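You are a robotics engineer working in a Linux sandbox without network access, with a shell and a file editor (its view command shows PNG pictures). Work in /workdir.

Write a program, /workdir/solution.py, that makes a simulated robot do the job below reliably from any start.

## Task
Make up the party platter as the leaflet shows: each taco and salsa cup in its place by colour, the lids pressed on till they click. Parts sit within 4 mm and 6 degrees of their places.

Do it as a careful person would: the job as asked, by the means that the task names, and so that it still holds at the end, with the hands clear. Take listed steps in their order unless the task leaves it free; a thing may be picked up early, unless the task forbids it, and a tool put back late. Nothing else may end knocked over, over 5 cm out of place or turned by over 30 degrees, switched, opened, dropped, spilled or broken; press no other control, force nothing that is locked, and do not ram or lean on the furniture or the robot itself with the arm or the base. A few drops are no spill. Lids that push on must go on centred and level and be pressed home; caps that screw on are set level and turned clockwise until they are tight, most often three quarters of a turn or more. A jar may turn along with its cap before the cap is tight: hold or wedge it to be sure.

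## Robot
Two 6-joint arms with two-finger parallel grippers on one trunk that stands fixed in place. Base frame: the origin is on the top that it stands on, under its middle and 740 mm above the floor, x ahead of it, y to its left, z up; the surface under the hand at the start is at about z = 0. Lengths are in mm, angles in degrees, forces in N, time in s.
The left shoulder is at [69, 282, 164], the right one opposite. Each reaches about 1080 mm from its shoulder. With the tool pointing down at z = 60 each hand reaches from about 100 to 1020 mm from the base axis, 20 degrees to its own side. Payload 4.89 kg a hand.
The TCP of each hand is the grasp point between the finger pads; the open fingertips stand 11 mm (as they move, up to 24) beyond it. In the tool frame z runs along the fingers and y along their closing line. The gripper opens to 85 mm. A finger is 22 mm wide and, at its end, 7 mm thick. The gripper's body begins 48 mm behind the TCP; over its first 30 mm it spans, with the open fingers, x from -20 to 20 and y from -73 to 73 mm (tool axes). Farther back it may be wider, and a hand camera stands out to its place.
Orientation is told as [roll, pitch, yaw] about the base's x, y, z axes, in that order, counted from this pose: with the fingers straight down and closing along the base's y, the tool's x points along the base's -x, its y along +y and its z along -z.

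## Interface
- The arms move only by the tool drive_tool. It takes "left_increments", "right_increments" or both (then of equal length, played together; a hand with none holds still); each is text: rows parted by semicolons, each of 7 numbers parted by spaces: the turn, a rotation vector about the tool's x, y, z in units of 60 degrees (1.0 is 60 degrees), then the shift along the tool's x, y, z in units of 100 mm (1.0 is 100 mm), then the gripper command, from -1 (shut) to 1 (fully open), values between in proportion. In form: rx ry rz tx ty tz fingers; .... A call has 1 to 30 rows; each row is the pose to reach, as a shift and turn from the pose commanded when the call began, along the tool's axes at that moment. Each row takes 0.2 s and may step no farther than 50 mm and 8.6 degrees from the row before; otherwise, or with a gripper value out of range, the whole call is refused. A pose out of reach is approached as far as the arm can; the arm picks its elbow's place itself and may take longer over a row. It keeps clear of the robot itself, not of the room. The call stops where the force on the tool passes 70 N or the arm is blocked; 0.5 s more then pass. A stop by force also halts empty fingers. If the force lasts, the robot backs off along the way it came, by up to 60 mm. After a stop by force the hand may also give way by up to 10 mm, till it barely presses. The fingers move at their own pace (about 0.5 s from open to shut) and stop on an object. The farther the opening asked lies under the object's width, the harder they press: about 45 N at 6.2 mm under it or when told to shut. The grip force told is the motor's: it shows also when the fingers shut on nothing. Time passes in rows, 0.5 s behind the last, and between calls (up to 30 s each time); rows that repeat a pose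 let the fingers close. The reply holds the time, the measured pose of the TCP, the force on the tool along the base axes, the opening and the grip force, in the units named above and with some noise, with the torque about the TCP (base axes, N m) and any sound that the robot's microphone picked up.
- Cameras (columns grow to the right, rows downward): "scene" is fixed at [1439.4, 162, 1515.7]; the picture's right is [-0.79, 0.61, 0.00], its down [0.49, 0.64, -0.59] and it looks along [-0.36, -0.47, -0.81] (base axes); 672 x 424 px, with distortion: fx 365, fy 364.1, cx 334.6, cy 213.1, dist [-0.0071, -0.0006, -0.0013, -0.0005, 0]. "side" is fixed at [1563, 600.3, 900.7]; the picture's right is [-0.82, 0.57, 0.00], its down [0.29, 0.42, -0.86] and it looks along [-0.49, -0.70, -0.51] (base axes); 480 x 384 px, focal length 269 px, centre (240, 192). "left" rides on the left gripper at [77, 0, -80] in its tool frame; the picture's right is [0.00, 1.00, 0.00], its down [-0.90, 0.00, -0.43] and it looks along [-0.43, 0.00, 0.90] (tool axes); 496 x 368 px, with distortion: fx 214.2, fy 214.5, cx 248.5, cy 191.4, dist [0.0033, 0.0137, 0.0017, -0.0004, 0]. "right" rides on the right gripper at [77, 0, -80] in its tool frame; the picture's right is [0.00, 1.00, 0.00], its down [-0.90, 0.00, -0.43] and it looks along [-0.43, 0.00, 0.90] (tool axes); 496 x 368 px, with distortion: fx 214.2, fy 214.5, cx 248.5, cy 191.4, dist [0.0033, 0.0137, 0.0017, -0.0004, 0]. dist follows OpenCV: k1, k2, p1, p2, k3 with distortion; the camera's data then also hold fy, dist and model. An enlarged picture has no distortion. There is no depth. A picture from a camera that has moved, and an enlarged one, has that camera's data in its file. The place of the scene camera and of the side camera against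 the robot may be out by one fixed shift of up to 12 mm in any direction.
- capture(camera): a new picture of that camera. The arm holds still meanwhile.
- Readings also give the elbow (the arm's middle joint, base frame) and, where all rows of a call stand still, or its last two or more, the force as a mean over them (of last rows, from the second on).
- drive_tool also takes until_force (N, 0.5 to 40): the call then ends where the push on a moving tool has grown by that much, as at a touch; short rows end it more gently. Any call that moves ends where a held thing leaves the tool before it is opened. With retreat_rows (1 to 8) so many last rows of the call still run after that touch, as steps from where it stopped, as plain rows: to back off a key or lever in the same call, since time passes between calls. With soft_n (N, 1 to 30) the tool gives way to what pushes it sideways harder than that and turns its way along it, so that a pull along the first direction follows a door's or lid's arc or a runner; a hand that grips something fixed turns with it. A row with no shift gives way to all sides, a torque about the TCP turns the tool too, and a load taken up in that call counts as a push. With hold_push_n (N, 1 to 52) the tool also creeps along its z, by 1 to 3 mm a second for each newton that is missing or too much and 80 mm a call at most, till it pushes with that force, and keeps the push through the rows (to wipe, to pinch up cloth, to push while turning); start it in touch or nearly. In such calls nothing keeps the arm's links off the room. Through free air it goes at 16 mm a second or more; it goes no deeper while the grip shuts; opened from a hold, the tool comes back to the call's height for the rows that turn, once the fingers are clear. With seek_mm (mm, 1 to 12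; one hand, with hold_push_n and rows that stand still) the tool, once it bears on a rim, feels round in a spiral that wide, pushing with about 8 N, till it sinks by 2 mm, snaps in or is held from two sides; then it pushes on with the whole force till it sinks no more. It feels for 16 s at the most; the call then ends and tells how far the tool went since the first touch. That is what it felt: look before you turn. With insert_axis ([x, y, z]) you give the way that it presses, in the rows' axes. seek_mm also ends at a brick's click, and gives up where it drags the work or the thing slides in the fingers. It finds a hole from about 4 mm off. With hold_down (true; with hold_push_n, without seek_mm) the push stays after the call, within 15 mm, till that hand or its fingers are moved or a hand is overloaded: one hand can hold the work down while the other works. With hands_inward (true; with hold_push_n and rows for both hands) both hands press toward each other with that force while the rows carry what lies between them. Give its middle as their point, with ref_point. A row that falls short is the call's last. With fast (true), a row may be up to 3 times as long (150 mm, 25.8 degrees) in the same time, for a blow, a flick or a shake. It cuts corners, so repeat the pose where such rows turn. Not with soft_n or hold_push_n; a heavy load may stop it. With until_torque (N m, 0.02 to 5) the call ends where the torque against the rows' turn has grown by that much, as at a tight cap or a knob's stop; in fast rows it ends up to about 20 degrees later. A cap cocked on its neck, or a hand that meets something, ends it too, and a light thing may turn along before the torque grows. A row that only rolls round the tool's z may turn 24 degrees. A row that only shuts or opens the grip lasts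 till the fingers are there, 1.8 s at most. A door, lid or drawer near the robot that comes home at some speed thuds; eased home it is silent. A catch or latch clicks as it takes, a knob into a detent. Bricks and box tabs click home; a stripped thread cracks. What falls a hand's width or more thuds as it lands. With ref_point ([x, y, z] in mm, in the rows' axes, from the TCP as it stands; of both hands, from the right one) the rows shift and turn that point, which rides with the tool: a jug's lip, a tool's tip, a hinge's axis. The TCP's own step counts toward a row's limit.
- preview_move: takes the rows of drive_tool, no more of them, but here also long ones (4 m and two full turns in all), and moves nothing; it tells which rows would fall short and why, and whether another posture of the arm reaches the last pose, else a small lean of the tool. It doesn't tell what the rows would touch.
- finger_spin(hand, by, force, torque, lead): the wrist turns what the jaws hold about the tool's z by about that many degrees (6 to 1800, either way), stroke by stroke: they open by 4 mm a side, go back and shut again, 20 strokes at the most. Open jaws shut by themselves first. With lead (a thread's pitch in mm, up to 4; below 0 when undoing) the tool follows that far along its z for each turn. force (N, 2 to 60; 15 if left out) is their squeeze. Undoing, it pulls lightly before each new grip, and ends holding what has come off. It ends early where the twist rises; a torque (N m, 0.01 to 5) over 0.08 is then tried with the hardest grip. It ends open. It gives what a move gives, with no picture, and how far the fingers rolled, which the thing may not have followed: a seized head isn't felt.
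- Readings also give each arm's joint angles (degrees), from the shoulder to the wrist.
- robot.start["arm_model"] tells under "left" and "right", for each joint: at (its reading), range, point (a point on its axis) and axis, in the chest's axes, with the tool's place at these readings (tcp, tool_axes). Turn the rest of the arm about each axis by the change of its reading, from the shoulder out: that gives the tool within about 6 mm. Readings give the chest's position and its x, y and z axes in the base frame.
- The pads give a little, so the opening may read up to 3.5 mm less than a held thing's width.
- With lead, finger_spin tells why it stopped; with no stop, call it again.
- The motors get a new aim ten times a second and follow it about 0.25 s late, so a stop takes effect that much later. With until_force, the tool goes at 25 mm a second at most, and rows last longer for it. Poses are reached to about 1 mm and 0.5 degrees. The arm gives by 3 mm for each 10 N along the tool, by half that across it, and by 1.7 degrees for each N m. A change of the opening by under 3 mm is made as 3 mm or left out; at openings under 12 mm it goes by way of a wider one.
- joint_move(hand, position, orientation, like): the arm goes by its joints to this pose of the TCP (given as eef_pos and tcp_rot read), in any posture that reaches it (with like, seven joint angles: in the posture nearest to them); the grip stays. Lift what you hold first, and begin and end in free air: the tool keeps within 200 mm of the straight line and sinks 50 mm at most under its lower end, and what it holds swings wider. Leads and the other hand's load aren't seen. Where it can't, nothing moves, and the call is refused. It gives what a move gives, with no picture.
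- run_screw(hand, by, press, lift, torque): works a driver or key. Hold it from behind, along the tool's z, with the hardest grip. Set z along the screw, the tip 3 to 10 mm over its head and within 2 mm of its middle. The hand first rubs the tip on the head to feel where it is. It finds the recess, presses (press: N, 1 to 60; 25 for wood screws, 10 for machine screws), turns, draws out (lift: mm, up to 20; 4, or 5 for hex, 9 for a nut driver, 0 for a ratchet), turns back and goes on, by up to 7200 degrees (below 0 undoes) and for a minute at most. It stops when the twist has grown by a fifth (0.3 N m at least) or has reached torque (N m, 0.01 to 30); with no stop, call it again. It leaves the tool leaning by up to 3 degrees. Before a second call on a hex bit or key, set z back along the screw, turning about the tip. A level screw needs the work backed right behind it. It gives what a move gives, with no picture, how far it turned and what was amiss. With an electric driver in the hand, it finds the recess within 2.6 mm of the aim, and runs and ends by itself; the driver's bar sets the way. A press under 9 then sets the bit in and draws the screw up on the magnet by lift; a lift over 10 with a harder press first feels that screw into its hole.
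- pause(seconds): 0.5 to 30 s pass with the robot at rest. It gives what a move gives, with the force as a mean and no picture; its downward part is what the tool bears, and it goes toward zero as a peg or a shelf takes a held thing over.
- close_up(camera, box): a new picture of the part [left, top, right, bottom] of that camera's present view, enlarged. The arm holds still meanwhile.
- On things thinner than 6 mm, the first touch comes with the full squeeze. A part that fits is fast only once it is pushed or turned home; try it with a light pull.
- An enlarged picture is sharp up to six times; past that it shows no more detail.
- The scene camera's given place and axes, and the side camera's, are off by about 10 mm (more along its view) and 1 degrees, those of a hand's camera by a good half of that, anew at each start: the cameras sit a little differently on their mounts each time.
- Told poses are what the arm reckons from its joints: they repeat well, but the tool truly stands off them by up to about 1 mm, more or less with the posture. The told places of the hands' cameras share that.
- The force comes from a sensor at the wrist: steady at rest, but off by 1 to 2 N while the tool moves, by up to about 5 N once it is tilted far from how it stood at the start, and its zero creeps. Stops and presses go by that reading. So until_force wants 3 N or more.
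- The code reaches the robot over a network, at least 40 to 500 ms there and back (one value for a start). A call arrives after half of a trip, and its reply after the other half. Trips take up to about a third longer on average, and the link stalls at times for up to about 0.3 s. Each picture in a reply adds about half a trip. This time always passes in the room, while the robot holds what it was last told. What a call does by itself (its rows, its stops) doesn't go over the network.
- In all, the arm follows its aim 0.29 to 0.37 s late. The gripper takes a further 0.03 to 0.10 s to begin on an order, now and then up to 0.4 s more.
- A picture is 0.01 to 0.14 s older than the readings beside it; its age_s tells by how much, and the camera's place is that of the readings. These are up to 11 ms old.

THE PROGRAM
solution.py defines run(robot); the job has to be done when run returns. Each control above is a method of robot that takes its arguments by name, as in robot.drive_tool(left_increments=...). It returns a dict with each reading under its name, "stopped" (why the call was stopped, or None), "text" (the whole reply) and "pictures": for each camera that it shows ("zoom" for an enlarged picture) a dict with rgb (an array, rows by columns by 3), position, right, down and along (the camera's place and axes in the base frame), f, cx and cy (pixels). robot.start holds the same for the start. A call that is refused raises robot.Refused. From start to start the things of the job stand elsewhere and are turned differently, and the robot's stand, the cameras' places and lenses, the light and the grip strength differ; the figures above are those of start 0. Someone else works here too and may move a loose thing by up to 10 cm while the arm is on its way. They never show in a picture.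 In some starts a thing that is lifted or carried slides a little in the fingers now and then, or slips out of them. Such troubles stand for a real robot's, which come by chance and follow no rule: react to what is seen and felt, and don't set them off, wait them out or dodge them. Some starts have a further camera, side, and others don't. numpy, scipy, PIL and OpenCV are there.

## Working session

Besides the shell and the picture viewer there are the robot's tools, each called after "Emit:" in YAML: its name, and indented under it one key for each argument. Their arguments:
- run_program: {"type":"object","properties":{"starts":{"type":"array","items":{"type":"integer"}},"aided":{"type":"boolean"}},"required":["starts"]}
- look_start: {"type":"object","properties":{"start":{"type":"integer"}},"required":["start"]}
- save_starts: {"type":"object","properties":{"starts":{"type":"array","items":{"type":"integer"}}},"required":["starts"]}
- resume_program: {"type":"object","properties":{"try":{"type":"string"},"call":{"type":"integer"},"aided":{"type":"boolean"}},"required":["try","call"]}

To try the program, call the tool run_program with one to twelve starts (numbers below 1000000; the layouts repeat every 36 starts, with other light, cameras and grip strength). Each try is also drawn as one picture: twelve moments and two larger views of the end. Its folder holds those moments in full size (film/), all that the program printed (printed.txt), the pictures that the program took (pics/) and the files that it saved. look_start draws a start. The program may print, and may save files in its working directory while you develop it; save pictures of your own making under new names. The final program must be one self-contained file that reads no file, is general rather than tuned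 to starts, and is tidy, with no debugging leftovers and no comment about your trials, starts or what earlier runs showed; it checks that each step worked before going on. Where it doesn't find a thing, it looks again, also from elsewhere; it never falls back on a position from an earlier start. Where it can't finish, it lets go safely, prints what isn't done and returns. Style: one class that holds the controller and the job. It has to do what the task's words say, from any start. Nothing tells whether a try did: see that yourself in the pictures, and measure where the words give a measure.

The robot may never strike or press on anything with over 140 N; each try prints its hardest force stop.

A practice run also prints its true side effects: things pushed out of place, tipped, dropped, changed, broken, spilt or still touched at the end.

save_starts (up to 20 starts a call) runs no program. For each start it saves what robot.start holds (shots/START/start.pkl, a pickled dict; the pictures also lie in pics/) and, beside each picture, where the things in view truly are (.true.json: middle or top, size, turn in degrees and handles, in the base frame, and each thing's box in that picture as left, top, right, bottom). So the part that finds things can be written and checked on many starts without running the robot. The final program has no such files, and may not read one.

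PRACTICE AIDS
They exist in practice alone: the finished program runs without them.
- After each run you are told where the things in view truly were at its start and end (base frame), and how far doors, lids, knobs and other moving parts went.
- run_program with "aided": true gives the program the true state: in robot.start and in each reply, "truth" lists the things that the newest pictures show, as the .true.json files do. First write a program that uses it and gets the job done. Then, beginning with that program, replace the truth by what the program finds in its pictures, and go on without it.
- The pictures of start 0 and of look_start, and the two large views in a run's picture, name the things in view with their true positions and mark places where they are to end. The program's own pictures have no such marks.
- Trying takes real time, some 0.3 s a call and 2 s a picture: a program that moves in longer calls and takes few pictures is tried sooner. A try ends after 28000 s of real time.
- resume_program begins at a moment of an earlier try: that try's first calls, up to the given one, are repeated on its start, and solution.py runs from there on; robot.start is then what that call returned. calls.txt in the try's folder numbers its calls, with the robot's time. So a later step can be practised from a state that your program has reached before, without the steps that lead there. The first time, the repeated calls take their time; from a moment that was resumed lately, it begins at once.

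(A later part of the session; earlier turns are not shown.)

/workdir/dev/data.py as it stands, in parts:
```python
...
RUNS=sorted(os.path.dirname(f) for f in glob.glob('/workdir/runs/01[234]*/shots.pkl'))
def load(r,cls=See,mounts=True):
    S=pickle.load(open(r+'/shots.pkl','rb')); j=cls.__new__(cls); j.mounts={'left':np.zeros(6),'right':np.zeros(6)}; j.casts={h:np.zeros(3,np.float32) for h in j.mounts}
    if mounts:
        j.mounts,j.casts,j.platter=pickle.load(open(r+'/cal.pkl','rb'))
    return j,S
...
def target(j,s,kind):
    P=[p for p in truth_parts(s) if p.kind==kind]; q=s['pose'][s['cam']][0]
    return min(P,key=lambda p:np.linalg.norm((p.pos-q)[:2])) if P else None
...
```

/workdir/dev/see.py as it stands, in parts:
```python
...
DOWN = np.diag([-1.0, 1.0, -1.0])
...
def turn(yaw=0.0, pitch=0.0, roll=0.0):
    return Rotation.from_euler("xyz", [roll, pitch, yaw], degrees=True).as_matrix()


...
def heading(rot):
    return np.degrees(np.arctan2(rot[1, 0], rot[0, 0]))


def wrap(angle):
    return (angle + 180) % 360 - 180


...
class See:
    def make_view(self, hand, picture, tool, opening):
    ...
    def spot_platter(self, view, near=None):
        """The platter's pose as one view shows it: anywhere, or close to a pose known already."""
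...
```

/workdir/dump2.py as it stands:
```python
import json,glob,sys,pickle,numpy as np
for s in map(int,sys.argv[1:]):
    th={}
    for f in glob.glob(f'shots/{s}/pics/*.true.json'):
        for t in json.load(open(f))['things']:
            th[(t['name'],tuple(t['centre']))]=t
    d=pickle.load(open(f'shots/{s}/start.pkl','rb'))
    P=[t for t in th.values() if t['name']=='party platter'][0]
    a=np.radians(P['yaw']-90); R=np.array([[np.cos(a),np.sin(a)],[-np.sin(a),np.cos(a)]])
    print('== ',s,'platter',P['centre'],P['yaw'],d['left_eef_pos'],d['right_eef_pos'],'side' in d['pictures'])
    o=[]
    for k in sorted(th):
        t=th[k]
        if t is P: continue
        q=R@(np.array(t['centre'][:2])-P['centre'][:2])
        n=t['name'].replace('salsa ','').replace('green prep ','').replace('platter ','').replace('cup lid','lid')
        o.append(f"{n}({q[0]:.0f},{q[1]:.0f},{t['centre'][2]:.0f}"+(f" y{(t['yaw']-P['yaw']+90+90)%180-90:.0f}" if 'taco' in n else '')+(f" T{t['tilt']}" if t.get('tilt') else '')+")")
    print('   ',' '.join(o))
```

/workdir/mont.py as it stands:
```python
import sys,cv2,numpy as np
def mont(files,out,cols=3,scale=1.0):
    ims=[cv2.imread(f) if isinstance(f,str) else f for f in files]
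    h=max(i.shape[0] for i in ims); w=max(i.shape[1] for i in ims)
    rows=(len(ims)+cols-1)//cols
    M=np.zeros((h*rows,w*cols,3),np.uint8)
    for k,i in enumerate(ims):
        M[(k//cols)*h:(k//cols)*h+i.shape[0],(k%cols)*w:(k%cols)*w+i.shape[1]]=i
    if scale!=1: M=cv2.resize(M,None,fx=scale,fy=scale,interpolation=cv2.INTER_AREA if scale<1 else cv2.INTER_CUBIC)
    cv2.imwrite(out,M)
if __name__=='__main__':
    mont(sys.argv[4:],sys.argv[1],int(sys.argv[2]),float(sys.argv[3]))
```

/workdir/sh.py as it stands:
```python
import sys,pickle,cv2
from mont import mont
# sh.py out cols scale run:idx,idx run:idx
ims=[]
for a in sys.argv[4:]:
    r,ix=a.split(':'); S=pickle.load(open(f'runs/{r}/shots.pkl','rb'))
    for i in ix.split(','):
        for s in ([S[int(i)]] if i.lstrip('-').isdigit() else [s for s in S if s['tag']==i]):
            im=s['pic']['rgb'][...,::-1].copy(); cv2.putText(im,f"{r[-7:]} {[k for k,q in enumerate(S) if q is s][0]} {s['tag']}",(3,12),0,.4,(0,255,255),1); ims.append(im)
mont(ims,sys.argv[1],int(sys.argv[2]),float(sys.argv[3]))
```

View /workdir/start0/pics/000_scene.png

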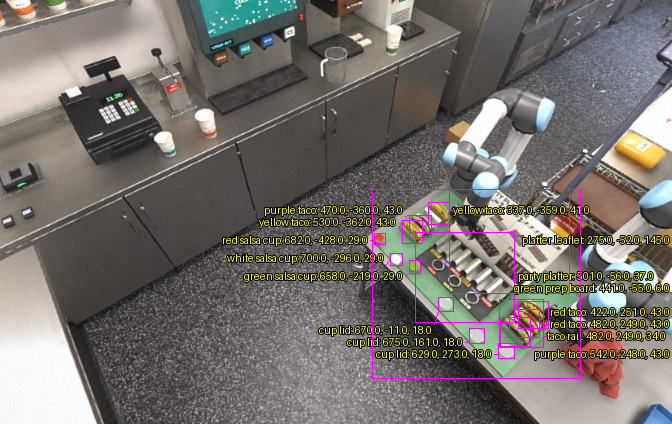

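```bash
cd /workdir && python3 sh.py v/a.png 3 1 013_start10:fallen 013_start0:83,84,85,86,87 013_start10:survey && python3 dump2.py 0 1 2 3 4 5 6 7 8 9 10 11 12 13 14 15 16 17 18 19 20 21 22 23 24 25
```

```text
==  0 platter [501.0, -56.0, 37.0] 89.0 [597.0, 321.4, 303.7] [542.5, -143.4, 319.6] True
    lid(122,331,18) lid(168,48,18) lid(170,220,18) board(-60,-0,6) green cup(160,-160,29) leaflet(-226,0,145) purple taco(-26,-304,43 y0) purple taco(36,305,43 y0) red cup(187,-369,29) red taco(-84,306,43 y0) red taco(-24,305,43 y0) taco rail(-24,305,34 y0) white cup(203,-236,29) yellow taco(-159,-306,41 y-3) yellow taco(34,-305,43 y0)
==  1 platter [498.0, -53.0, 37.0] 88.0 [493.7, 266.6, 363.5] [546.1, -128.6, 315.4] True
    lid(161,244,18) lid(157,361,18) lid(176,92,18) board(-60,-0,6) green cup(168,-64,29) leaflet(-227,0,145) purple taco(-26,-305,43 y0) purple taco(35,304,43 y0) red cup(110,-318,29) red taco(-85,305,43 y0) red taco(-25,304,43 y0) taco rail(-25,304,34 y0) white cup(170,-178,29) yellow taco(-86,-305,43 y0) yellow taco(34,-305,43 y0)
==  2 platter [487.0, -55.0, 37.0] 87.0 [579.7, 308.4, 290.0] [543.1, -141.1, 309.6] True
    lid(146,357,18) lid(161,244,18) lid(194,86,18) board(-60,-0,6) green cup(160,-161,29) leaflet(-226,1,145) purple taco(-26,-305,43 y0) purple taco(37,304,43 y0) red cup(120,-336,29) red taco(-83,305,43 y0) red taco(-23,305,43 y0) taco rail(-23,305,34 y0) white cup(159,-246,29) yellow taco(-184,-320,41 y-4) yellow taco(34,-306,43 y0)
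==  3 platter [500.0, -70.0, 37.0] 90.0 [638.4, 399.6, 265.6] [546.7, -127.2, 288.0] True
    lid(168,102,18) lid(172,383,18) lid(180,214,18) board(-60,0,6) green cup(157,-122,29) leaflet(-227,0,145) purple taco(-25,-305,43 y0) purple taco(35,305,43 y0) red cup(113,-326,29) red taco(-85,305,43 y0) red taco(-25,305,43 y0) taco rail(-25,305,34 y0) white cup(203,-261,29) yellow taco(-156,-294,41 y-13) yellow taco(35,-305,43 y0)
==  4 platter [492.0, -43.0, 37.0] 88.0 [562.8, 270.9, 272.9] [550.8, -104.6, 321.9] True
    lid(139,331,18) lid(160,246,18) lid(176,92,18) board(-59,-0,6) green cup(168,-94,29) leaflet(-226,0,145) purple taco(-23,-305,43 y0) purple taco(34,305,43 y0) red cup(116,-358,29) red taco(-86,305,43 y0) red taco(-26,305,43 y0) taco rail(-26,305,34 y0) white cup(197,-248,29) yellow taco(-122,-373,41 y-86) yellow taco(37,-304,43 y0)
==  5 platter [503.0, -80.0, 37.0] 90.0 [597.2, 344.7, 269.4] [546.6, -123.6, 255.9] True
    lid(69,500,6) lid(161,159,18) lid(186,244,18) board(-60,1,6) green cup(207,-88,29) leaflet(-227,2,145) purple taco(-27,-304,43 y0) purple taco(37,305,43 y0) red cup(162,-345,29) red taco(-83,306,43 y0) red taco(-23,306,43 y0) taco rail(-23,306,34 y0) white cup(195,-231,29) yellow taco(-87,-304,43 y0) yellow taco(33,-305,43 y0)
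==  6 platter [499.0, -95.0, 37.0] 89.0 [512.2, 229.0, 312.9] [523.8, -200.2, 333.7] True
    lid(162,244,18) lid(167,130,18) lid(193,348,18) board(-60,-0,6) green cup(202,-157,29) leaflet(-226,1,145) purple taco(-27,-306,43 y0) purple taco(67,424,36 y-33 T8) red cup(125,-377,29) red taco(-82,306,43 y0) red taco(-23,305,43 y0) taco rail(-23,305,34 y0) white cup(159,-246,29) yellow taco(-87,-305,43 y0) yellow taco(33,-305,43 y0)
==  7 platter [500.0, -70.0, 37.0] 90.0 [671.0, 372.7, 258.6] [546.9, -124.7, 343.6] True
    lid(12,467,6) lid(160,160,18) lid(160,245,18) board(-60,0,6) green cup(205,-149,29) leaflet(-227,0,145) purple taco(-25,-305,43 y0) purple taco(35,305,43 y0) red cup(119,-334,29) red taco(-85,305,43 y0) red taco(-25,305,43 y0) taco rail(-25,305,34 y0) white cup(120,-245,29) yellow taco(-159,-325,41 y-16) yellow taco(35,-305,43 y0)
==  8 platter [500.0, -70.0, 37.0] 90.0 [487.4, 279.8, 311.5] [549.2, -112.7, 295.2] True
    lid(135,366,18) lid(137,238,18) lid(189,105,18) board(-60,0,6) green cup(175,-51,29) leaflet(-227,0,145) purple taco(-25,-305,43 y0) purple taco(35,305,43 y0) red cup(189,-254,29) red taco(-85,305,43 y0) red taco(-25,305,43 y0) taco rail(-25,305,34 y0) white cup(179,-135,29) yellow taco(-143,-298,41 y5) yellow taco(35,-305,43 y0)
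==  9 platter [497.0, -69.0, 37.0] 90.0 [516.8, 292.5, 347.1] [645.2, -253.7, 280.9] True
    lid(124,323,18) lid(170,51,18) lid(201,200,18) green cup(178,-67,29) loose red shirt(-119,566,44) purple taco(-26,-305,43 y0) purple taco(36,305,43 y0) red cup(207,-341,29) red taco(-84,305,43 y0) red taco(-24,305,43 y0) taco rail(-26,-305,34 y0) taco rail(-24,305,34 y0) white cup(186,-254,29) yellow taco(-86,-305,43 y0) yellow taco(34,-305,43 y0)
==  10 platter [494.0, -69.0, 37.0] 88.0 [488.5, 275.4, 337.7] [561.0, -194.5, 319.0] True
    lid(114,235,18) lid(126,411,13 T15) lid(203,158,18) board(-60,-0,6) green cup(168,-71,29) purple taco(-24,-305,43 y0) purple taco(34,305,43 y0) red cup(161,-355,29) red taco(-85,305,43 y0) red taco(-26,305,43 y0) taco rail(-24,-305,34 y0) taco rail(-26,305,34 y0) white cup(244,-253,22 T78) yellow taco(-84,-305,43 y0) yellow taco(36,-305,43 y0)
==  11 platter [496.0, -58.0, 37.0] 89.0 [621.1, 370.5, 275.4] [591.8, -229.0, 286.0] True
    lid(133,355,18) lid(196,72,18) lid(193,256,18) green cup(192,-129,29) loose red shirt(-128,553,44) purple taco(-25,-305,43 y0) purple taco(36,305,43 y0) red cup(192,-313,29) red taco(-84,305,43 y0) red taco(-24,305,43 y0) taco rail(-25,-305,34 y0) taco rail(-24,305,34 y0) white cup(178,-226,29) yellow taco(-135,-343,41 y8 T1) yellow taco(35,-305,43 y0)
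==  12 platter [485.0, -60.0, 37.0] 88.0 [647.0, 418.5, 319.1] [590.0, -109.4, 268.4] True
    lid(117,245,18) lid(142,412,13 T14) lid(207,137,18) board(-60,-0,6) green cup(169,-147,29) leaflet(-226,0,145) purple taco(-26,-305,43 y0) purple taco(36,304,43 y0) red cup(142,-377,29) red taco(-84,305,43 y0) red taco(-24,305,43 y0) taco rail(-26,-305,34 y0) white cup(160,-246,29) yellow taco(-86,-305,43 y0) yellow taco(34,-305,43 y0)
==  13 platter [495.0, -51.0, 37.0] 87.0 [484.2, 283.5, 326.4] [546.0, -131.7, 358.5] True
    lid(130,373,18) lid(191,151,18) lid(199,245,18) board(-59,-0,6) green cup(176,-132,29) loose red shirt(-146,541,44) purple taco(-23,-306,43 y0) purple taco(34,305,43 y0) red cup(165,-371,29) red taco(-86,304,43 y0) red taco(-26,304,43 y0) taco rail(-26,304,34 y0) white cup(204,-245,29) yellow taco(-83,-306,43 y0) yellow taco(37,-305,43 y0)
==  14 platter [496.0, -77.0, 37.0] 90.0 [480.0, 290.6, 330.5] [544.3, -137.1, 328.3] True
    lid(141,256,18) lid(141,383,18) lid(198,109,18) board(-60,0,6) green cup(160,-160,29) leaflet(-226,0,145) purple taco(-25,-305,43 y0) purple taco(35,305,43 y0) red cup(162,-386,29) red taco(-85,305,43 y0) red taco(-25,305,43 y0) taco rail(-25,305,34 y0) white cup(178,-243,29) yellow taco(-175,-288,41 y-1) yellow taco(35,-305,43 y0)
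==  15 platter [500.0, -70.0, 37.0] 90.0 [514.1, 224.7, 274.6] [535.3, -168.0, 357.2] True
    lid(143,393,17 T25) lid(160,245,18) lid(183,143,18) board(-60,0,6) green cup(160,-160,29) leaflet(-227,0,145) purple taco(-25,-305,43 y0) purple taco(35,305,43 y0) red cup(185,-340,29) red taco(-85,305,43 y0) red taco(-25,305,43 y0) taco rail(-25,305,34 y0) white cup(190,-242,29) yellow taco(-142,-387,41 y74) yellow taco(35,-305,43 y0)
==  16 platter [497.0, -62.0, 37.0] 90.0 [507.0, 240.7, 323.0] [615.9, -167.1, 281.7] True
    lid(129,246,18) lid(165,116,18) lid(182,363,18) board(-60,0,6) green cup(183,-93,29) purple taco(-25,-305,43 y0) purple taco(35,305,43 y0) red cup(120,-346,29) red taco(-85,305,43 y0) red taco(-25,305,43 y0) taco rail(-25,-305,34 y0) taco rail(-25,305,34 y0) white cup(203,-193,29) yellow taco(-85,-305,43 y0) yellow taco(35,-305,43 y0)
==  17 platter [500.0, -70.0, 37.0] 90.0 [486.8, 278.7, 306.0] [542.6, -142.6, 345.3] True
    lid(117,243,18) lid(138,459,6) lid(209,148,18) board(-60,0,6) green cup(198,-115,29) loose red shirt(-122,567,44) purple taco(-25,-305,43 y0) purple taco(35,305,43 y0) red cup(186,-352,29) red taco(-85,305,43 y0) red taco(-25,305,43 y0) taco rail(-25,305,34 y0) white cup(156,-258,29) yellow taco(-85,-305,43 y0) yellow taco(35,-305,43 y0)
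==  18 platter [485.0, -152.0, 37.0] 86.0 [621.0, 252.5, 334.8] [635.6, -332.5, 258.8] True
    lid(126,369,18) lid(159,160,18) lid(158,246,18) board(-60,-0,6) green cup(195,-162,29) purple taco(-24,-305,43 y0) purple taco(33,305,43 y0) red cup(136,-356,29) red taco(-87,305,43 y0) red taco(-27,305,43 y0) taco rail(-24,-305,34 y0) taco rail(-27,305,34 y0) white cup(161,-244,29) yellow taco(-178,-309,41 y-10) yellow taco(36,-305,43 y0)
==  19 platter [499.0, -63.0, 37.0] 89.0 [559.9, 331.1, 309.0] [548.9, -115.3, 321.9] True
    lid(125,407,13 T15) lid(143,258,18) lid(160,160,18) board(-60,1,6) green cup(159,-160,29) leaflet(-227,1,145) purple taco(-27,-305,43 y0) purple taco(37,305,43 y0) red cup(122,-377,29) red taco(-83,329,43 y0) red taco(-23,306,43 y0) taco rail(-23,306,34 y0) white cup(189,-237,29) yellow taco(-87,-305,43 y0) yellow taco(33,-304,43 y0)
==  20 platter [493.0, -69.0, 37.0] 88.0 [612.1, 397.7, 344.2] [566.8, -196.5, 362.0] True
    lid(34,470,6) lid(136,237,18) lid(171,146,18) green cup(164,-61,29) loose red shirt(-135,562,44) purple taco(-25,-305,43 y0) purple taco(34,304,43 y0) red cup(139,-333,29) red taco(-86,305,43 y0) red taco(-26,304,43 y0) taco rail(-25,-305,34 y0) taco rail(-26,304,34 y0) white cup(202,-152,29) yellow taco(-85,-305,43 y0) yellow taco(35,-305,43 y0)
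==  21 platter [498.0, -64.0, 37.0] 89.0 [608.7, 425.0, 317.0] [529.9, -183.7, 262.3] True
    lid(132,377,18) lid(160,245,18) lid(180,120,18) board(-60,-0,6) green cup(180,-113,29) leaflet(-226,0,145) purple taco(-25,-304,43 y0) purple taco(35,305,43 y0) red cup(152,-357,29) red taco(-85,305,43 y0) red taco(-25,305,43 y0) taco rail(-25,-304,34 y0) white cup(163,-189,29) yellow taco(-143,-323,41 y15) yellow taco(35,-304,43 y0)
==  22 platter [502.0, -75.0, 37.0] 89.0 [654.1, 326.8, 320.2] [642.3, -197.0, 284.3] True
    lid(138,264,18) lid(153,393,17 T24) lid(179,154,18) board(-60,1,6) green cup(204,-165,29) purple taco(-27,-305,43 y0) purple taco(36,306,43 y0) red cup(109,-332,29) red taco(-84,306,43 y0) red taco(-24,306,43 y0) taco rail(-27,-305,34 y0) taco rail(-24,306,34 y0) white cup(203,-250,29) yellow taco(-145,-291,41 y7) yellow taco(33,-304,43 y0)
==  23 platter [499.0, -70.0, 37.0] 90.0 [599.7, 351.1, 356.9] [535.2, -168.1, 291.0] True
    lid(136,257,18) lid(186,353,18) lid(193,116,18) board(-60,0,6) green cup(169,-55,29) leaflet(-227,0,145) purple taco(-25,-305,43 y0) purple taco(35,305,43 y0) red cup(202,-274,29) red taco(-85,305,43 y0) red taco(-25,305,43 y0) taco rail(-25,-305,34 y0) white cup(176,-194,29) yellow taco(-85,-305,43 y0) yellow taco(35,-305,43 y0)
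==  24 platter [497.0, -82.0, 37.0] 89.0 [569.6, 271.8, 259.4] [605.5, -245.9, 257.0] True
    lid(152,341,18) lid(184,70,18) lid(203,247,18) board(-60,-0,6) green cup(168,-125,29) purple taco(-24,-304,43 y0) purple taco(34,306,43 y0) red cup(205,-379,29) red taco(-86,306,43 y0) red taco(-26,306,43 y0) taco rail(-24,-304,34 y0) taco rail(-26,306,34 y0) white cup(129,-241,29) yellow taco(-84,-305,43 y0) yellow taco(36,-304,43 y0)
==  25 platter [500.0, -70.0, 37.0] 90.0 [645.4, 400.1, 267.9] [533.4, -172.8, 334.9] True
    lid(160,245,18) lid(200,348,18) lid(207,88,18) board(-60,0,6) green cup(206,-121,29) loose red shirt(-122,567,44) purple taco(-25,-305,43 y0) purple taco(35,305,43 y0) red cup(209,-330,29) red taco(-85,305,43 y0) red taco(-25,305,43 y0) taco rail(-25,305,34 y0) white cup(115,-288,29) yellow taco(-85,-305,43 y0) yellow taco(35,-305,43 y0)
```

View /workdir/v/a.png

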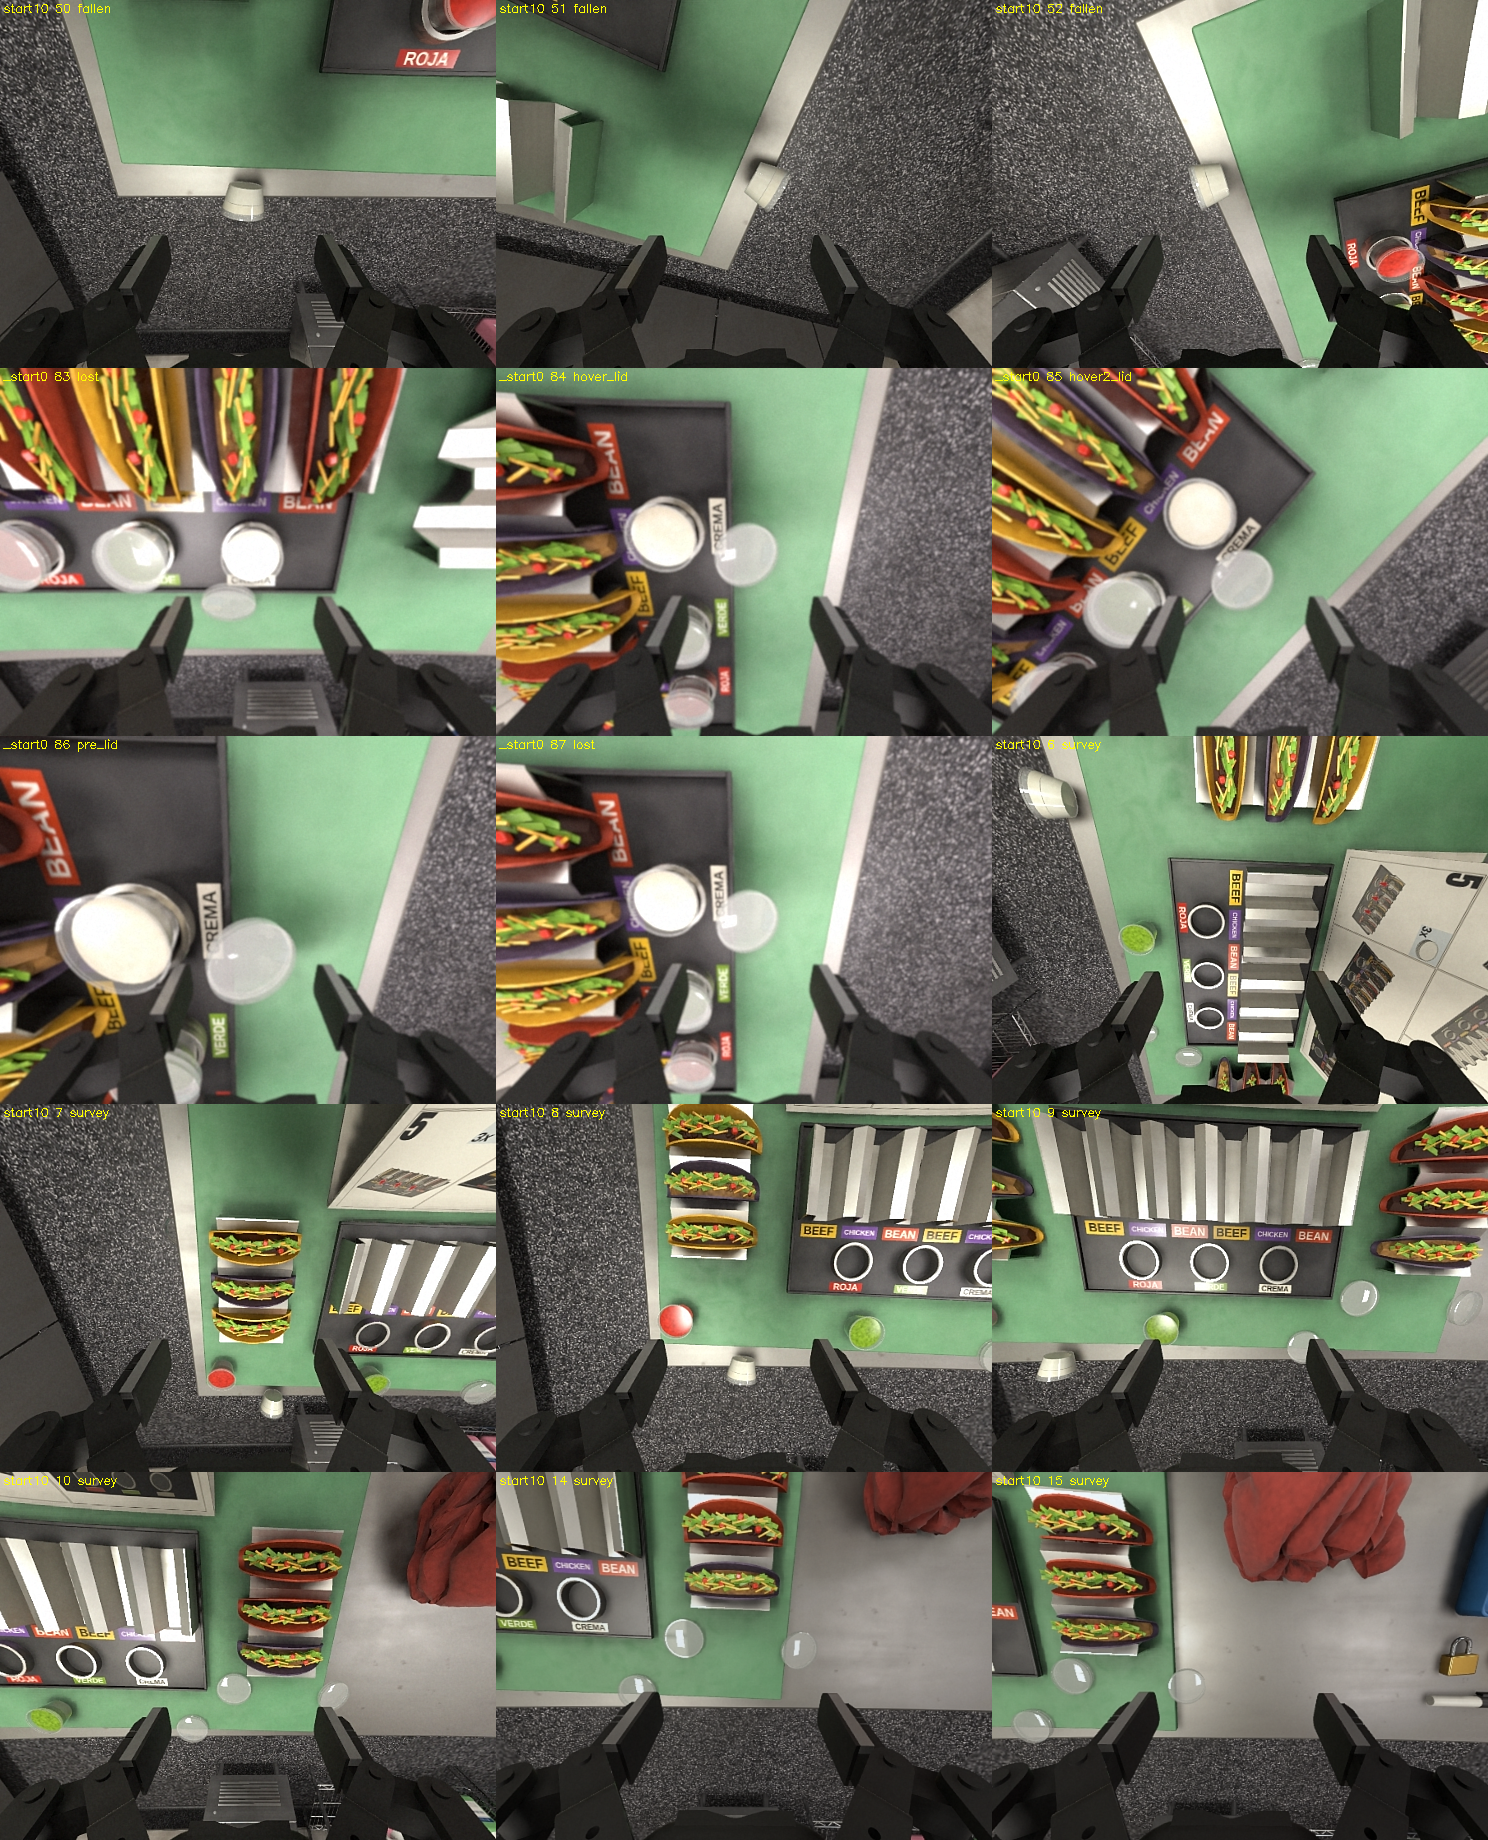

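```bash
cd /workdir/dev && time python3 t6.py lid; cd .. && python3 sh.py v/a.png 3 1 014_start37:held_lid 014_start37:after_lid 014_start37:pressed
```

```text
('lid', 'after', 'board')    34 mean [-0.04 -0.23 -0.08  0.  ] sd [0.48 0.49 0.07 0.  ] max [1.31 1.36 0.22 0.  ] sup [0.65 0.69 0.74] [45. 68.]
('lid', 'after', 'cup')      51 mean [-0.62  0.27  0.04  0.  ] sd [1.26 0.66 0.08 0.  ] max [3.5  1.6  0.24 0.  ] sup [0.47 0.54 0.74] [ 4. 59.]
('lid', 'held', 'board')     31 mean [-1.13 -0.13  0.77  0.  ] sd [1.39 0.5  1.92 0.  ] max [3.08 1.33 3.84 0.  ] sup [0.66 0.71 0.8 ] [ 4. 68.]
('lid', 'held', 'cup')       51 mean [-0.51  0.23  0.08  0.  ] sd [2.25 0.77 1.77 0.  ] max [6.83 2.05 4.24 0.  ] sup [0.46 0.61 0.73] [56. 75.]
('lid', 'hover', 'board')    86 mean [-0.24 -0.09 -0.08  0.  ] sd [0.66 0.49 0.09 0.  ] max [1.98 1.32 0.27 0.  ] sup [0.6  0.65 0.78] [ 4. 70.]
('lid', 'hover', 'steel')    4 mean [ 0.15 -0.21 -0.12  0.  ] sd [0.98 0.2  0.03 0.  ] max [1.5  0.53 0.16 0.  ] sup [0.5  0.54 0.64] [43. 72.]
('lid', 'pre', 'board')      83 mean [-0.43  0.17  0.44  0.  ] sd [0.64 0.53 0.24 0.  ] max [2.08 1.57 0.95 0.  ] sup [0.32 0.85 0.91] [ 2. 68.]
('lid', 'pre', 'steel')      4 mean [-0.09  0.22  0.16  0.  ] sd [0.3  0.69 0.27 0.  ] max [0.41 1.38 0.56 0.  ] sup [0.87 0.87 0.89] [43. 74.]
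real	0m4.726s
user	0m3.991s
sys	0m0.690s
```

View /workdir/v/a.png

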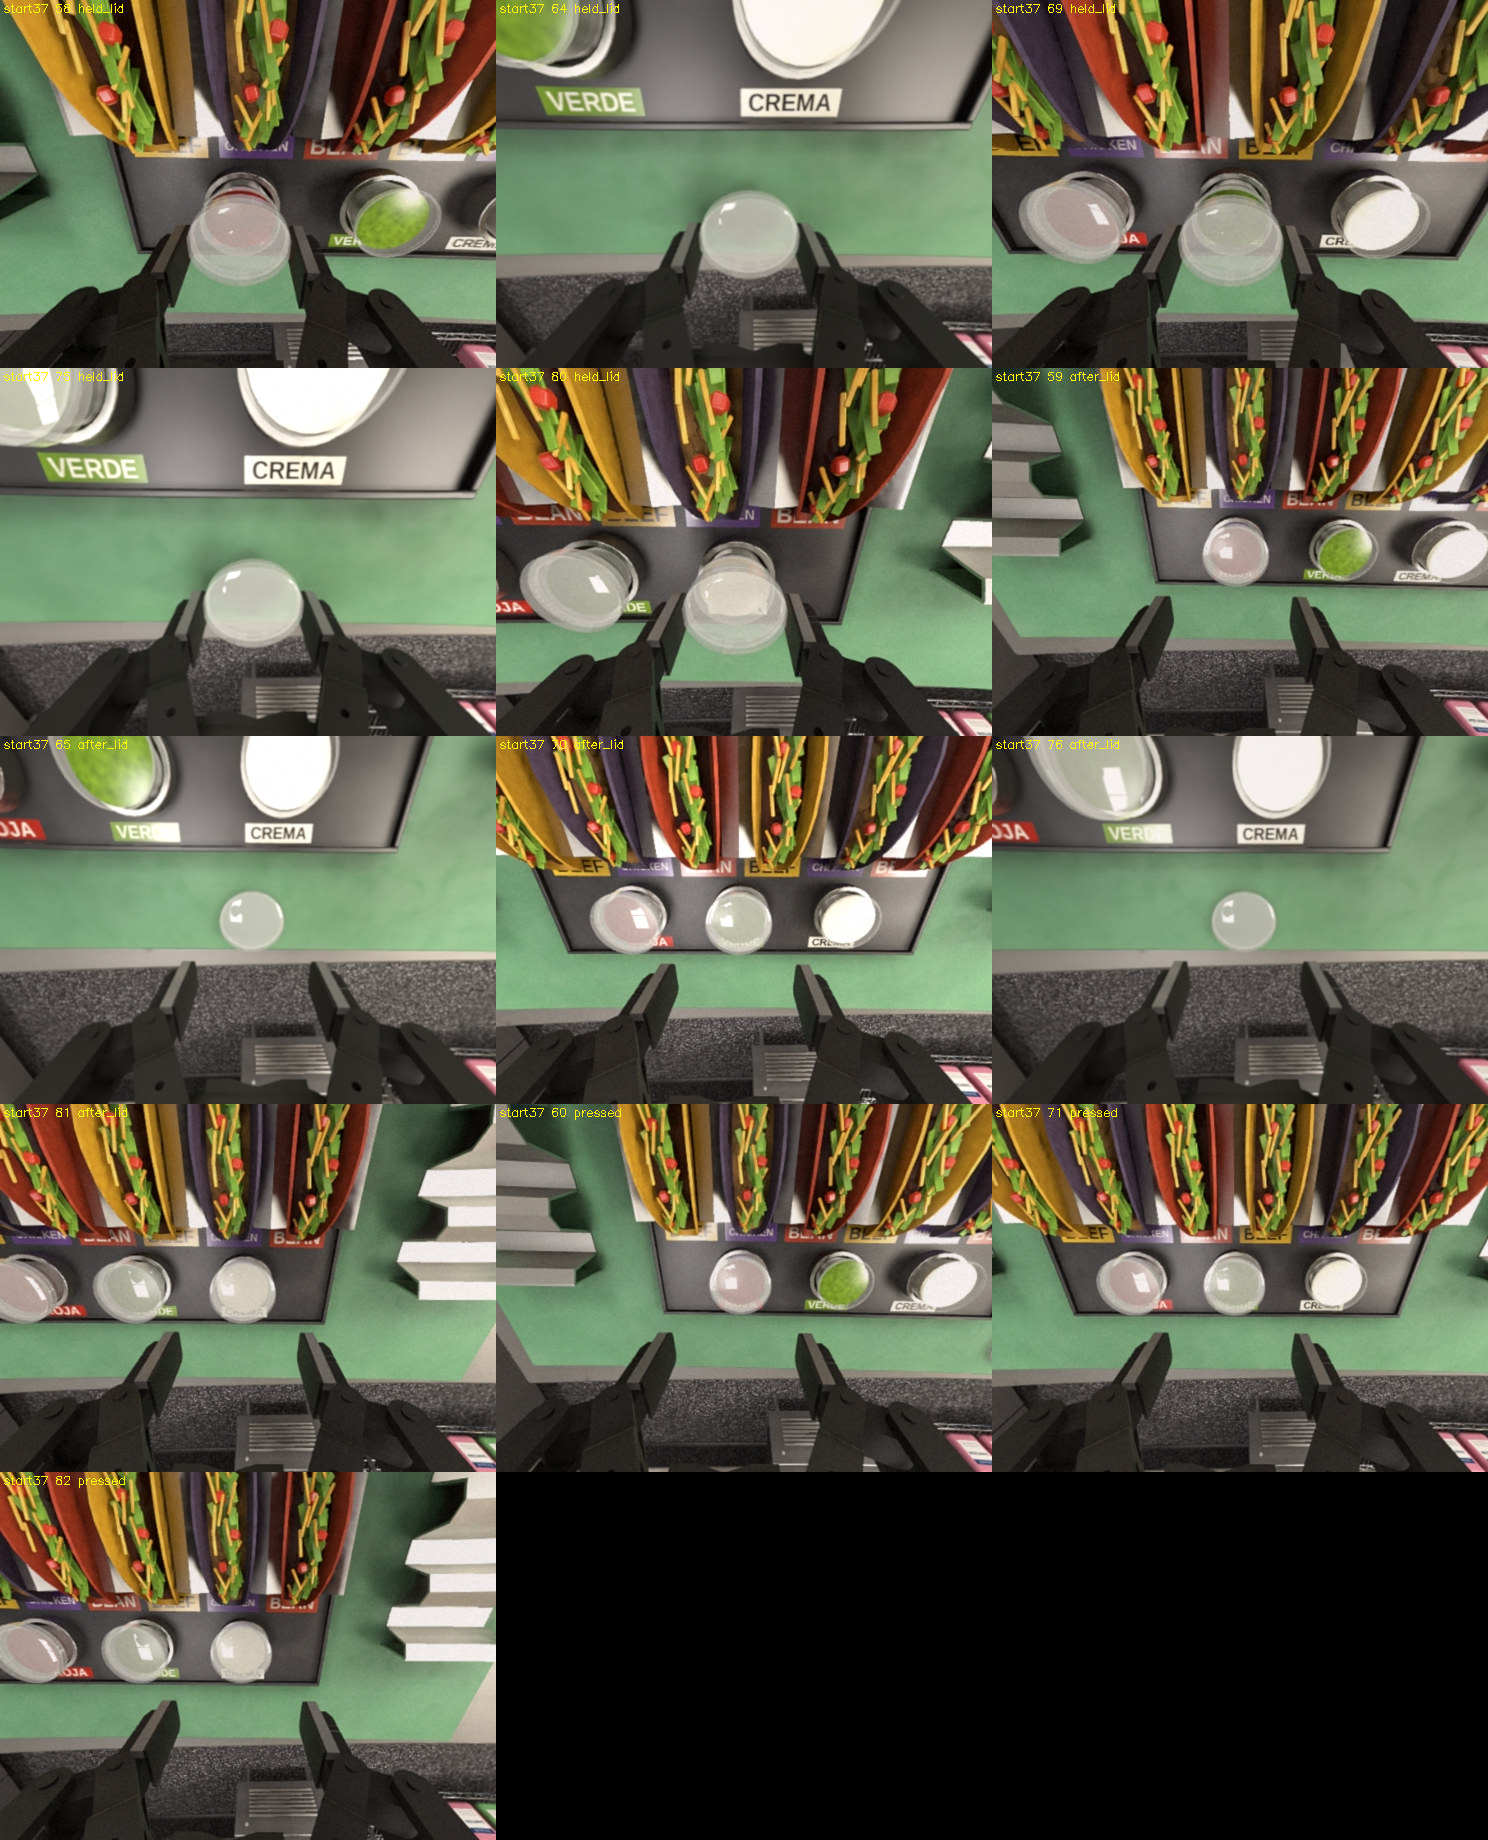

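```bash
cd /workdir/dev && cat > t9.py <<'E'
from data import *
np.set_printoptions(precision=1,suppress=True,linewidth=200)
for r in RUNS:
    j,S=load(r); out=[]
    for i,s in enumerate(S):
        if s['tag'].startswith('held') and S[i-1]['tag'].startswith('pre'):
            k=s['tag'][5:]; a,b=target(j,S[i-1],k),target(j,s,k)
            if a is None or b is None: continue
            ta,tb=S[i-1]['pose'][s['cam']],s['pose'][s['cam']]
            d=(b.pos-tb[0])@tb[1]-(a.pos-ta[0])@ta[1]
            dy=wrap(heading(b.rot)-heading(tb[1])-heading(a.rot)+heading(ta[1])) if k=='taco' else 0
            if abs(d).max()>1.6 or b.tilt>1: out.append(f'{k}{d} T{a.tilt}>{b.tilt} y{dy:.0f}')
    print(r[-7:],' | '.join(out))
E
python3 t9.py; python3 - <<'E'
import json,glob
for s in (0,2,3,4,6,7,8,11,14,15,18,21,22):
    th={}
    for f in glob.glob(f'/workdir/shots/{s}/pics/*.true.json'):
        for t in json.load(open(f))['things']:
            if t['name'].endswith('taco'): th[tuple(t['centre'])]=(t['name'][0],t['yaw'],t['centre'][2])
    print(s,sorted(th.values()))
E
```

```text
_start2 
_start6 taco[ 0.2 -0.9  0.5] T8>7 y0
_start0 
start10 taco[ 1.7  0.5 -0.2] T0>2 y0 | lid[0.2 0.4 2.4] T0>0 y0
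start12 lid[-0.1 -0.6  0.4] T14>14 y0
start17 taco[ 0.1 -2.7  2.4] T0>6 y-0 | taco[ 0.  -0.4  1.6] T0>1 y0 | cup[ 0.4 -0.   1.6] T0>3 y0 | lid[0.4 0.7 0.3] T0>2 y0
start18 
_start4 taco[-0.9 -0.4  0.5] T0>2 y-0 | taco[-1.7  0.3  0.9] T0>2 y-0
start37 lid[0.3 1.8 0. ] T0>0 y0
start39 taco[ 0.6 -0.1  1.9] T0>0 y-0 | taco[-0.8  1.4  1.7] T0>3 y0 | taco[-1.7 -0.6  1.3] T0>1 y0
start41 
start43 taco[0.4 1.  2.2] T0>3 y0 | taco[ 0.7 -0.5  1.7] T0>1 y-0 | taco[ 0.3 -1.1  2.2] T0>3 y-0 | taco[ 1.3 -2.6  2.2] T0>4 y-0 | taco[ 0.9 -0.5  1.8] T0>1 y-0
start45 taco[ 0.4 -0.7  2.2] T0>2 y-0
start47 
start49 cup[ 0.1 -0.4  3.7] T0>1 y0
start51 taco[-0.2 -1.2  1.1] T0>2 y0 | lid[-0.4  1.  -0.1] T24>24 y0
start55 taco[2.1 0.3 0.8] T0>0 y-0 | lid[-0.3  0.4 -0.2] T15>15 y0
start56 
0 [('p', 179.0, 43.0), ('p', 179.0, 43.0), ('r', 179.0, 43.0), ('r', 179.0, 43.0), ('y', 176.0, 41.0), ('y', 179.0, 43.0)]
2 [('p', 177.0, 43.0), ('p', 177.0, 43.0), ('r', 177.0, 43.0), ('r', 177.0, 43.0), ('y', -7.0, 41.0), ('y', 177.0, 43.0)]
3 [('p', 180.0, 43.0), ('p', 180.0, 43.0), ('r', 180.0, 43.0), ('r', 180.0, 43.0), ('y', -13.0, 41.0), ('y', 180.0, 43.0)]
4 [('p', 178.0, 43.0), ('p', 178.0, 43.0), ('r', 178.0, 43.0), ('r', 178.0, 43.0), ('y', 92.0, 41.0), ('y', 178.0, 43.0)]
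6 [('p', 146.0, 36.0), ('p', 179.0, 43.0), ('r', 179.0, 43.0), ('r', 179.0, 43.0), ('y', 179.0, 43.0), ('y', 179.0, 43.0)]
7 [('p', -180.0, 43.0), ('p', -180.0, 43.0), ('r', -180.0, 43.0), ('r', -180.0, 43.0), ('y', -180.0, 43.0), ('y', -16.0, 41.0)]
8 [('p', 180.0, 43.0), ('p', 180.0, 43.0), ('r', 180.0, 43.0), ('r', 180.0, 43.0), ('y', -175.0, 41.0), ('y', 180.0, 43.0)]
11 [('p', 179.0, 43.0), ('p', 179.0, 43.0), ('r', 179.0, 43.0), ('r', 179.0, 43.0), ('y', -173.0, 41.0), ('y', 179.0, 43.0)]
14 [('p', -180.0, 43.0), ('p', -180.0, 43.0), ('r', -180.0, 43.0), ('r', -180.0, 43.0), ('y', -180.0, 43.0), ('y', 179.0, 41.0)]
15 [('p', -180.0, 43.0), ('p', -180.0, 43.0), ('r', -180.0, 43.0), ('r', -180.0, 43.0), ('y', -180.0, 43.0), ('y', -106.0, 41.0)]
18 [('p', 176.0, 43.0), ('p', 176.0, 43.0), ('r', 176.0, 43.0), ('r', 176.0, 43.0), ('y', 166.0, 41.0), ('y', 176.0, 43.0)]
21 [('p', 179.0, 43.0), ('p', 179.0, 43.0), ('r', 179.0, 43.0), ('r', 179.0, 43.0), ('y', 14.0, 41.0), ('y', 179.0, 43.0)]
22 [('p', 179.0, 43.0), ('p', 179.0, 43.0), ('r', 179.0, 43.0), ('r', 179.0, 43.0), ('y', -174.0, 41.0), ('y', 179.0, 43.0)]
```

```bash
cd /workdir && ls runs/014_start37 runs/014_start37/pics | head -20; head -c 1500 runs/014_start37/calls.txt; grep -h -o "'stopped'.*" -m2 runs/*/printed.txt | head; grep -h "STOP" runs/*/printed.txt | cut -c1-260 | sort | awk 'NR%12==0' | head; python3 - <<'E'
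import pickle
d=pickle.load(open('/workdir/shots/0/start.pkl','rb')); print([k for k in d]); print({k:(v if k!='rgb' else v.shape) for k,v in d['pictures']['right'].items()})
E
```

```text
runs/014_start37:
cal.pkl
calls.txt
film
film.png
pics
printed.txt
shots.pkl
solution.py

runs/014_start37/pics:
000_left.json
000_left.png
000_right.json
000_right.png
000_scene.json
000_scene.png
000_side.json
000_side.png
001_scene.json
1 0.1 s capture
2 2.6 s drive_tool
3 4.1 s drive_tool
4 4.2 s capture
5 7.4 s drive_tool
6 7.6 s capture
7 10.9 s drive_tool
8 11.1 s capture
9 14.5 s drive_tool
10 14.6 s capture
11 17.8 s drive_tool
12 18.0 s capture
13 20.9 s drive_tool
14 21.1 s capture
15 24.5 s drive_tool
16 24.7 s capture
17 26.6 s drive_tool
18 26.8 s capture
19 29.4 s drive_tool
20 29.5 s capture
21 31.7 s drive_tool
22 31.9 s capture
23 35.6 s drive_tool
24 38.9 s drive_tool
25 39.1 s capture
26 42.4 s drive_tool
27 42.6 s capture
28 47.4 s drive_tool
29 47.5 s capture
30 52.3 s drive_tool
31 52.4 s capture
32 54.4 s drive_tool
33 54.6 s capture
34 55.9 s drive_tool
35 59.6 s drive_tool
36 59.8 s capture
37 61.3 s drive_tool
38 63.9 s drive_tool
39 64.1 s capture
40 65.7 s drive_tool
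41 67.3 s drive_tool
42 70.6 s drive_tool
43 71.7 s drive_tool
44 71.8 s capture
45 73.6 s drive_tool
46 75.9 s drive_tool
47 78.2 s drive_tool
48 78.3 s capture
49 82.1 s drive_tool
50 82.2 s capture
51 83.8 s drive_tool
52 86.3 s drive_tool
53 86.5 s capture
54 88.0 s drive_tool
55 89.7 s drive_tool
56 93.0 s drive_tool
57 94.1 s drive_tool
58 94.3 s capture
59 96.0 s drive_tool
60 98.2 s drive_tool
61 100.4 s drive_tool
62 100.6 s capture
63 104.3 s drive_tool
64 104.5 s capture
65 106.1 s drive_tool
66 108.5 s drive_tool
67 108.7 s capture
68 110.3 s drive_tool
69 111.9 s drive_tool
70 115.3 s drive_tool
71 116.4 s drive_tool
72 116.5 s capture
73 118.3 s drive_tool
74 120.6 s drive_tool
75 122.8 s drive_tool
76 123'stopped', 'text', '3.49 times; it has an f, cx and cy of its own', 'truth', 'pictures']) {'zoom': {'position': array([1439.4,  162. , 1515.7]), 'right': array([-0.7918,  0.6108,  0.    ]), 'down': array([ 0.4941,  0.6406, -0.5878]), 'along': array([-0.359 , -0.4654, -0.809 ]), 'f': 1274.7, 'cx': -279.1, 'cy': 115.7, 'age_s': 0.09}}
'stopped', 'text', 'taken', 'truth', 'pictures'])
blocked cup lid t 359.1 p [616.5, 162.2, 35.8] err [0. 0. 0.] F [-0.3, -0.6, 1.7] w 69.9 gf 0.1 STOP 7 (right hand): the force on the tool changed by as muc 
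set 72.2 t 137.6 p [566.0, -70.1, 69.8] err [0. 0. 0.] F [-0.9, -0.3, 0.9] w 58.1 gf 17.9 STOP 8 (right hand): the force on the tool changed by as muc 
['stopped', 'text', 't', 'left_eef_pos', 'left_tcp_rot', 'left_ft_force', 'left_moment', 'left_grip_width', 'left_gripper_force', 'left_joint angles', 'left_elbow', 'right_eef_pos', 'right_tcp_rot', 'right_ft_force', 'right_moment', 'right_grip_width', 'right_gripper_force', 'right_joint angles', 'right_elbow', 'chest position', 'chest axes', 'pictures', 'arm_model']
{'position': array([ 464.9, -143.8,  398.8]), 'right': array([1.e-04, 1.e+00, 3.e-04]), 'down': array([ 9.023e-01, -3.000e-04,  4.312e-01]), 'along': array([ 4.312e-01,  2.000e-04, -9.023e-01]), 'f': 214.2, 'cx': 248.5, 'cy': 191.4, 'fy': 214.5, 'dist': array([ 0.0033,  0.0137,  0.0017, -0.0004,  0.    ]), 'model': 'radial', 'age_s': 0.084, 'rgb': (368, 496, 3)}
```

```bash
cd /workdir/dev && cat > t10.py <<'E'
from data import *
import collections
np.set_printoptions(precision=2,suppress=True,linewidth=200)
D=collections.defaultdict(list)
for r in RUNS:
    j,S=load(r)
    for h in('left','right'):
        Q=[s for s in S if s['cam']==h]
        rel=np.array([(s['pic']['position']-s['pose'][h][0])@s['pose'][h][1] for s in Q]); m=np.median(rel,0)
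        for s,d in zip(Q,rel-m): D[s['tag'].split('_')[0]].append(np.linalg.norm(d))
    print(r[-7:],m,end='')
print()
for k in D: print(k,np.percentile(D[k],[50,90,99,100]))
j,S=load(RUNS[0],mounts=False)
for n in range(26):
    d=pickle.load(open(f'/workdir/shots/{n}/start.pkl','rb')); r,p,y=d['right_tcp_rot']
    v=j.make_view('right',d['pictures']['right'],(np.array(d['right_eef_pos']),turn(y,p,r)@DOWN),85)
    P=j.spot_platter(v); print(n,np.round(P.pos),'%.0f %.2f'%(heading(P.rot),P.support),end=' | ')
E
python3 t10.py; grep -h -i "left the tool" ../runs/*/printed.txt | head -3 | cut -c1-300
```

```text
_start2 [ 77.13   0.37 -79.38]_start6 [ 76.7  -0.4 -79.3]_start0 [ 77.4   -0.16 -79.14]start10 [ 77.22   0.11 -79.4 ]start12 [ 77.     0.52 -79.24]start17 [ 77.34  -0.14 -79.3 ]start18 [ 75.91  -0.43 -77.14]_start4 [ 77.24  -0.38 -79.34]start37 [ 77.19   0.3  -79.37]start39 [ 77.12  -0.4  -79.27]start41 [ 78.24  -0.04 -78.44]start43 [ 76.6    0.35 -79.23]start45 [ 77.18  -0.48 -79.17]start47 [ 77.16   0.29 -79.42]start49 [ 77.18   0.24 -79.43]start51 [ 76.93   0.4  -79.3 ]start55 [ 77.4    0.36 -79.16]start56 [ 76.54   0.2  -79.33]
cal [0.53 0.96 1.24 1.27]
survey [0.36 0.76 1.   1.36]
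hover [0.44 0.86 1.12 1.2 ]
hover2 [0.43 0.67 1.03 1.09]
pre [0.4  0.8  1.09 1.19]
held [0.29 0.49 0.68 0.92]
after [0.29 0.49 0.74 0.86]
pressed [0.27 0.45 0.67 0.78]
final [0.4  0.71 0.96 0.97]
lost [0.28 0.62 0.84 0.87]
fallen [0.53 0.66 0.68 0.69]
0 [506. -55.  -5.] -1 0.60 | 1 [500. -60.  -4.] -2 0.75 | 2 [480. -52.   2.] -3 0.78 | 3 [494. -64.   3.] -0 0.69 | 4 [486. -41.   1.] -1 0.76 | 5 [508. -72.   4.] -0 0.76 | 6 [502. -96.  -5.] -1 0.68 | 7 [500. -64.   8.] -0 0.76 | 8 [493. -73.   4.] 0 0.68 | 9 [499. -75.  -4.] -0 0.88 | 10 [500. -75.  -9.] -2 0.81 | 11 [494. -61.   0.] -1 0.86 | 12 [483. -65.   5.] -3 0.84 | 13 [491. -46.   4.] -3 0.78 | 14 [502. -74.   1.] -0 0.78 | 15 [507. -69.  -5.] -0 0.67 | 16 [498. -55.  -6.] -0 0.72 | 17 [494. -66.   2.] 0 0.73 | 18 [ 496. -158.  -12.] -4 0.86 | 19 [493. -64.  -7.] -2 0.73 | 20 [485. -71.  -1.] -2 0.81 | 21 [492. -66.  12.] -1 0.71 | 22 [495. -75.   6.] -2 0.84 | 23 [497. -69.  -5.] -0 0.71 | 24 [500. -78.  -1.] -1 0.83 | 25 [490. -76.   2.] -0 0.79 | lift t 163.1 p [640.2, 29.0, 37.7] err [0. 0. 0.] F [-1.1, -0.3, 5.1] w 58.3 gf 9.6 STOP 1 (right hand): the held thing left the tool; the comma 
!!! STOP 422.7 stopped in row 3 (right hand): the held thing left the tool; the commanded pose is now the [567.8, 42.4, 91.0]
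LOST carry t 422.7 p [567.8, 42.4, 91.0] err [0. 0. 0.] F [-0.1, -0.2, -0.2] w 54.4 gf 0.1 STOP 3 (right hand): the held thing left the tool; the comma 
```

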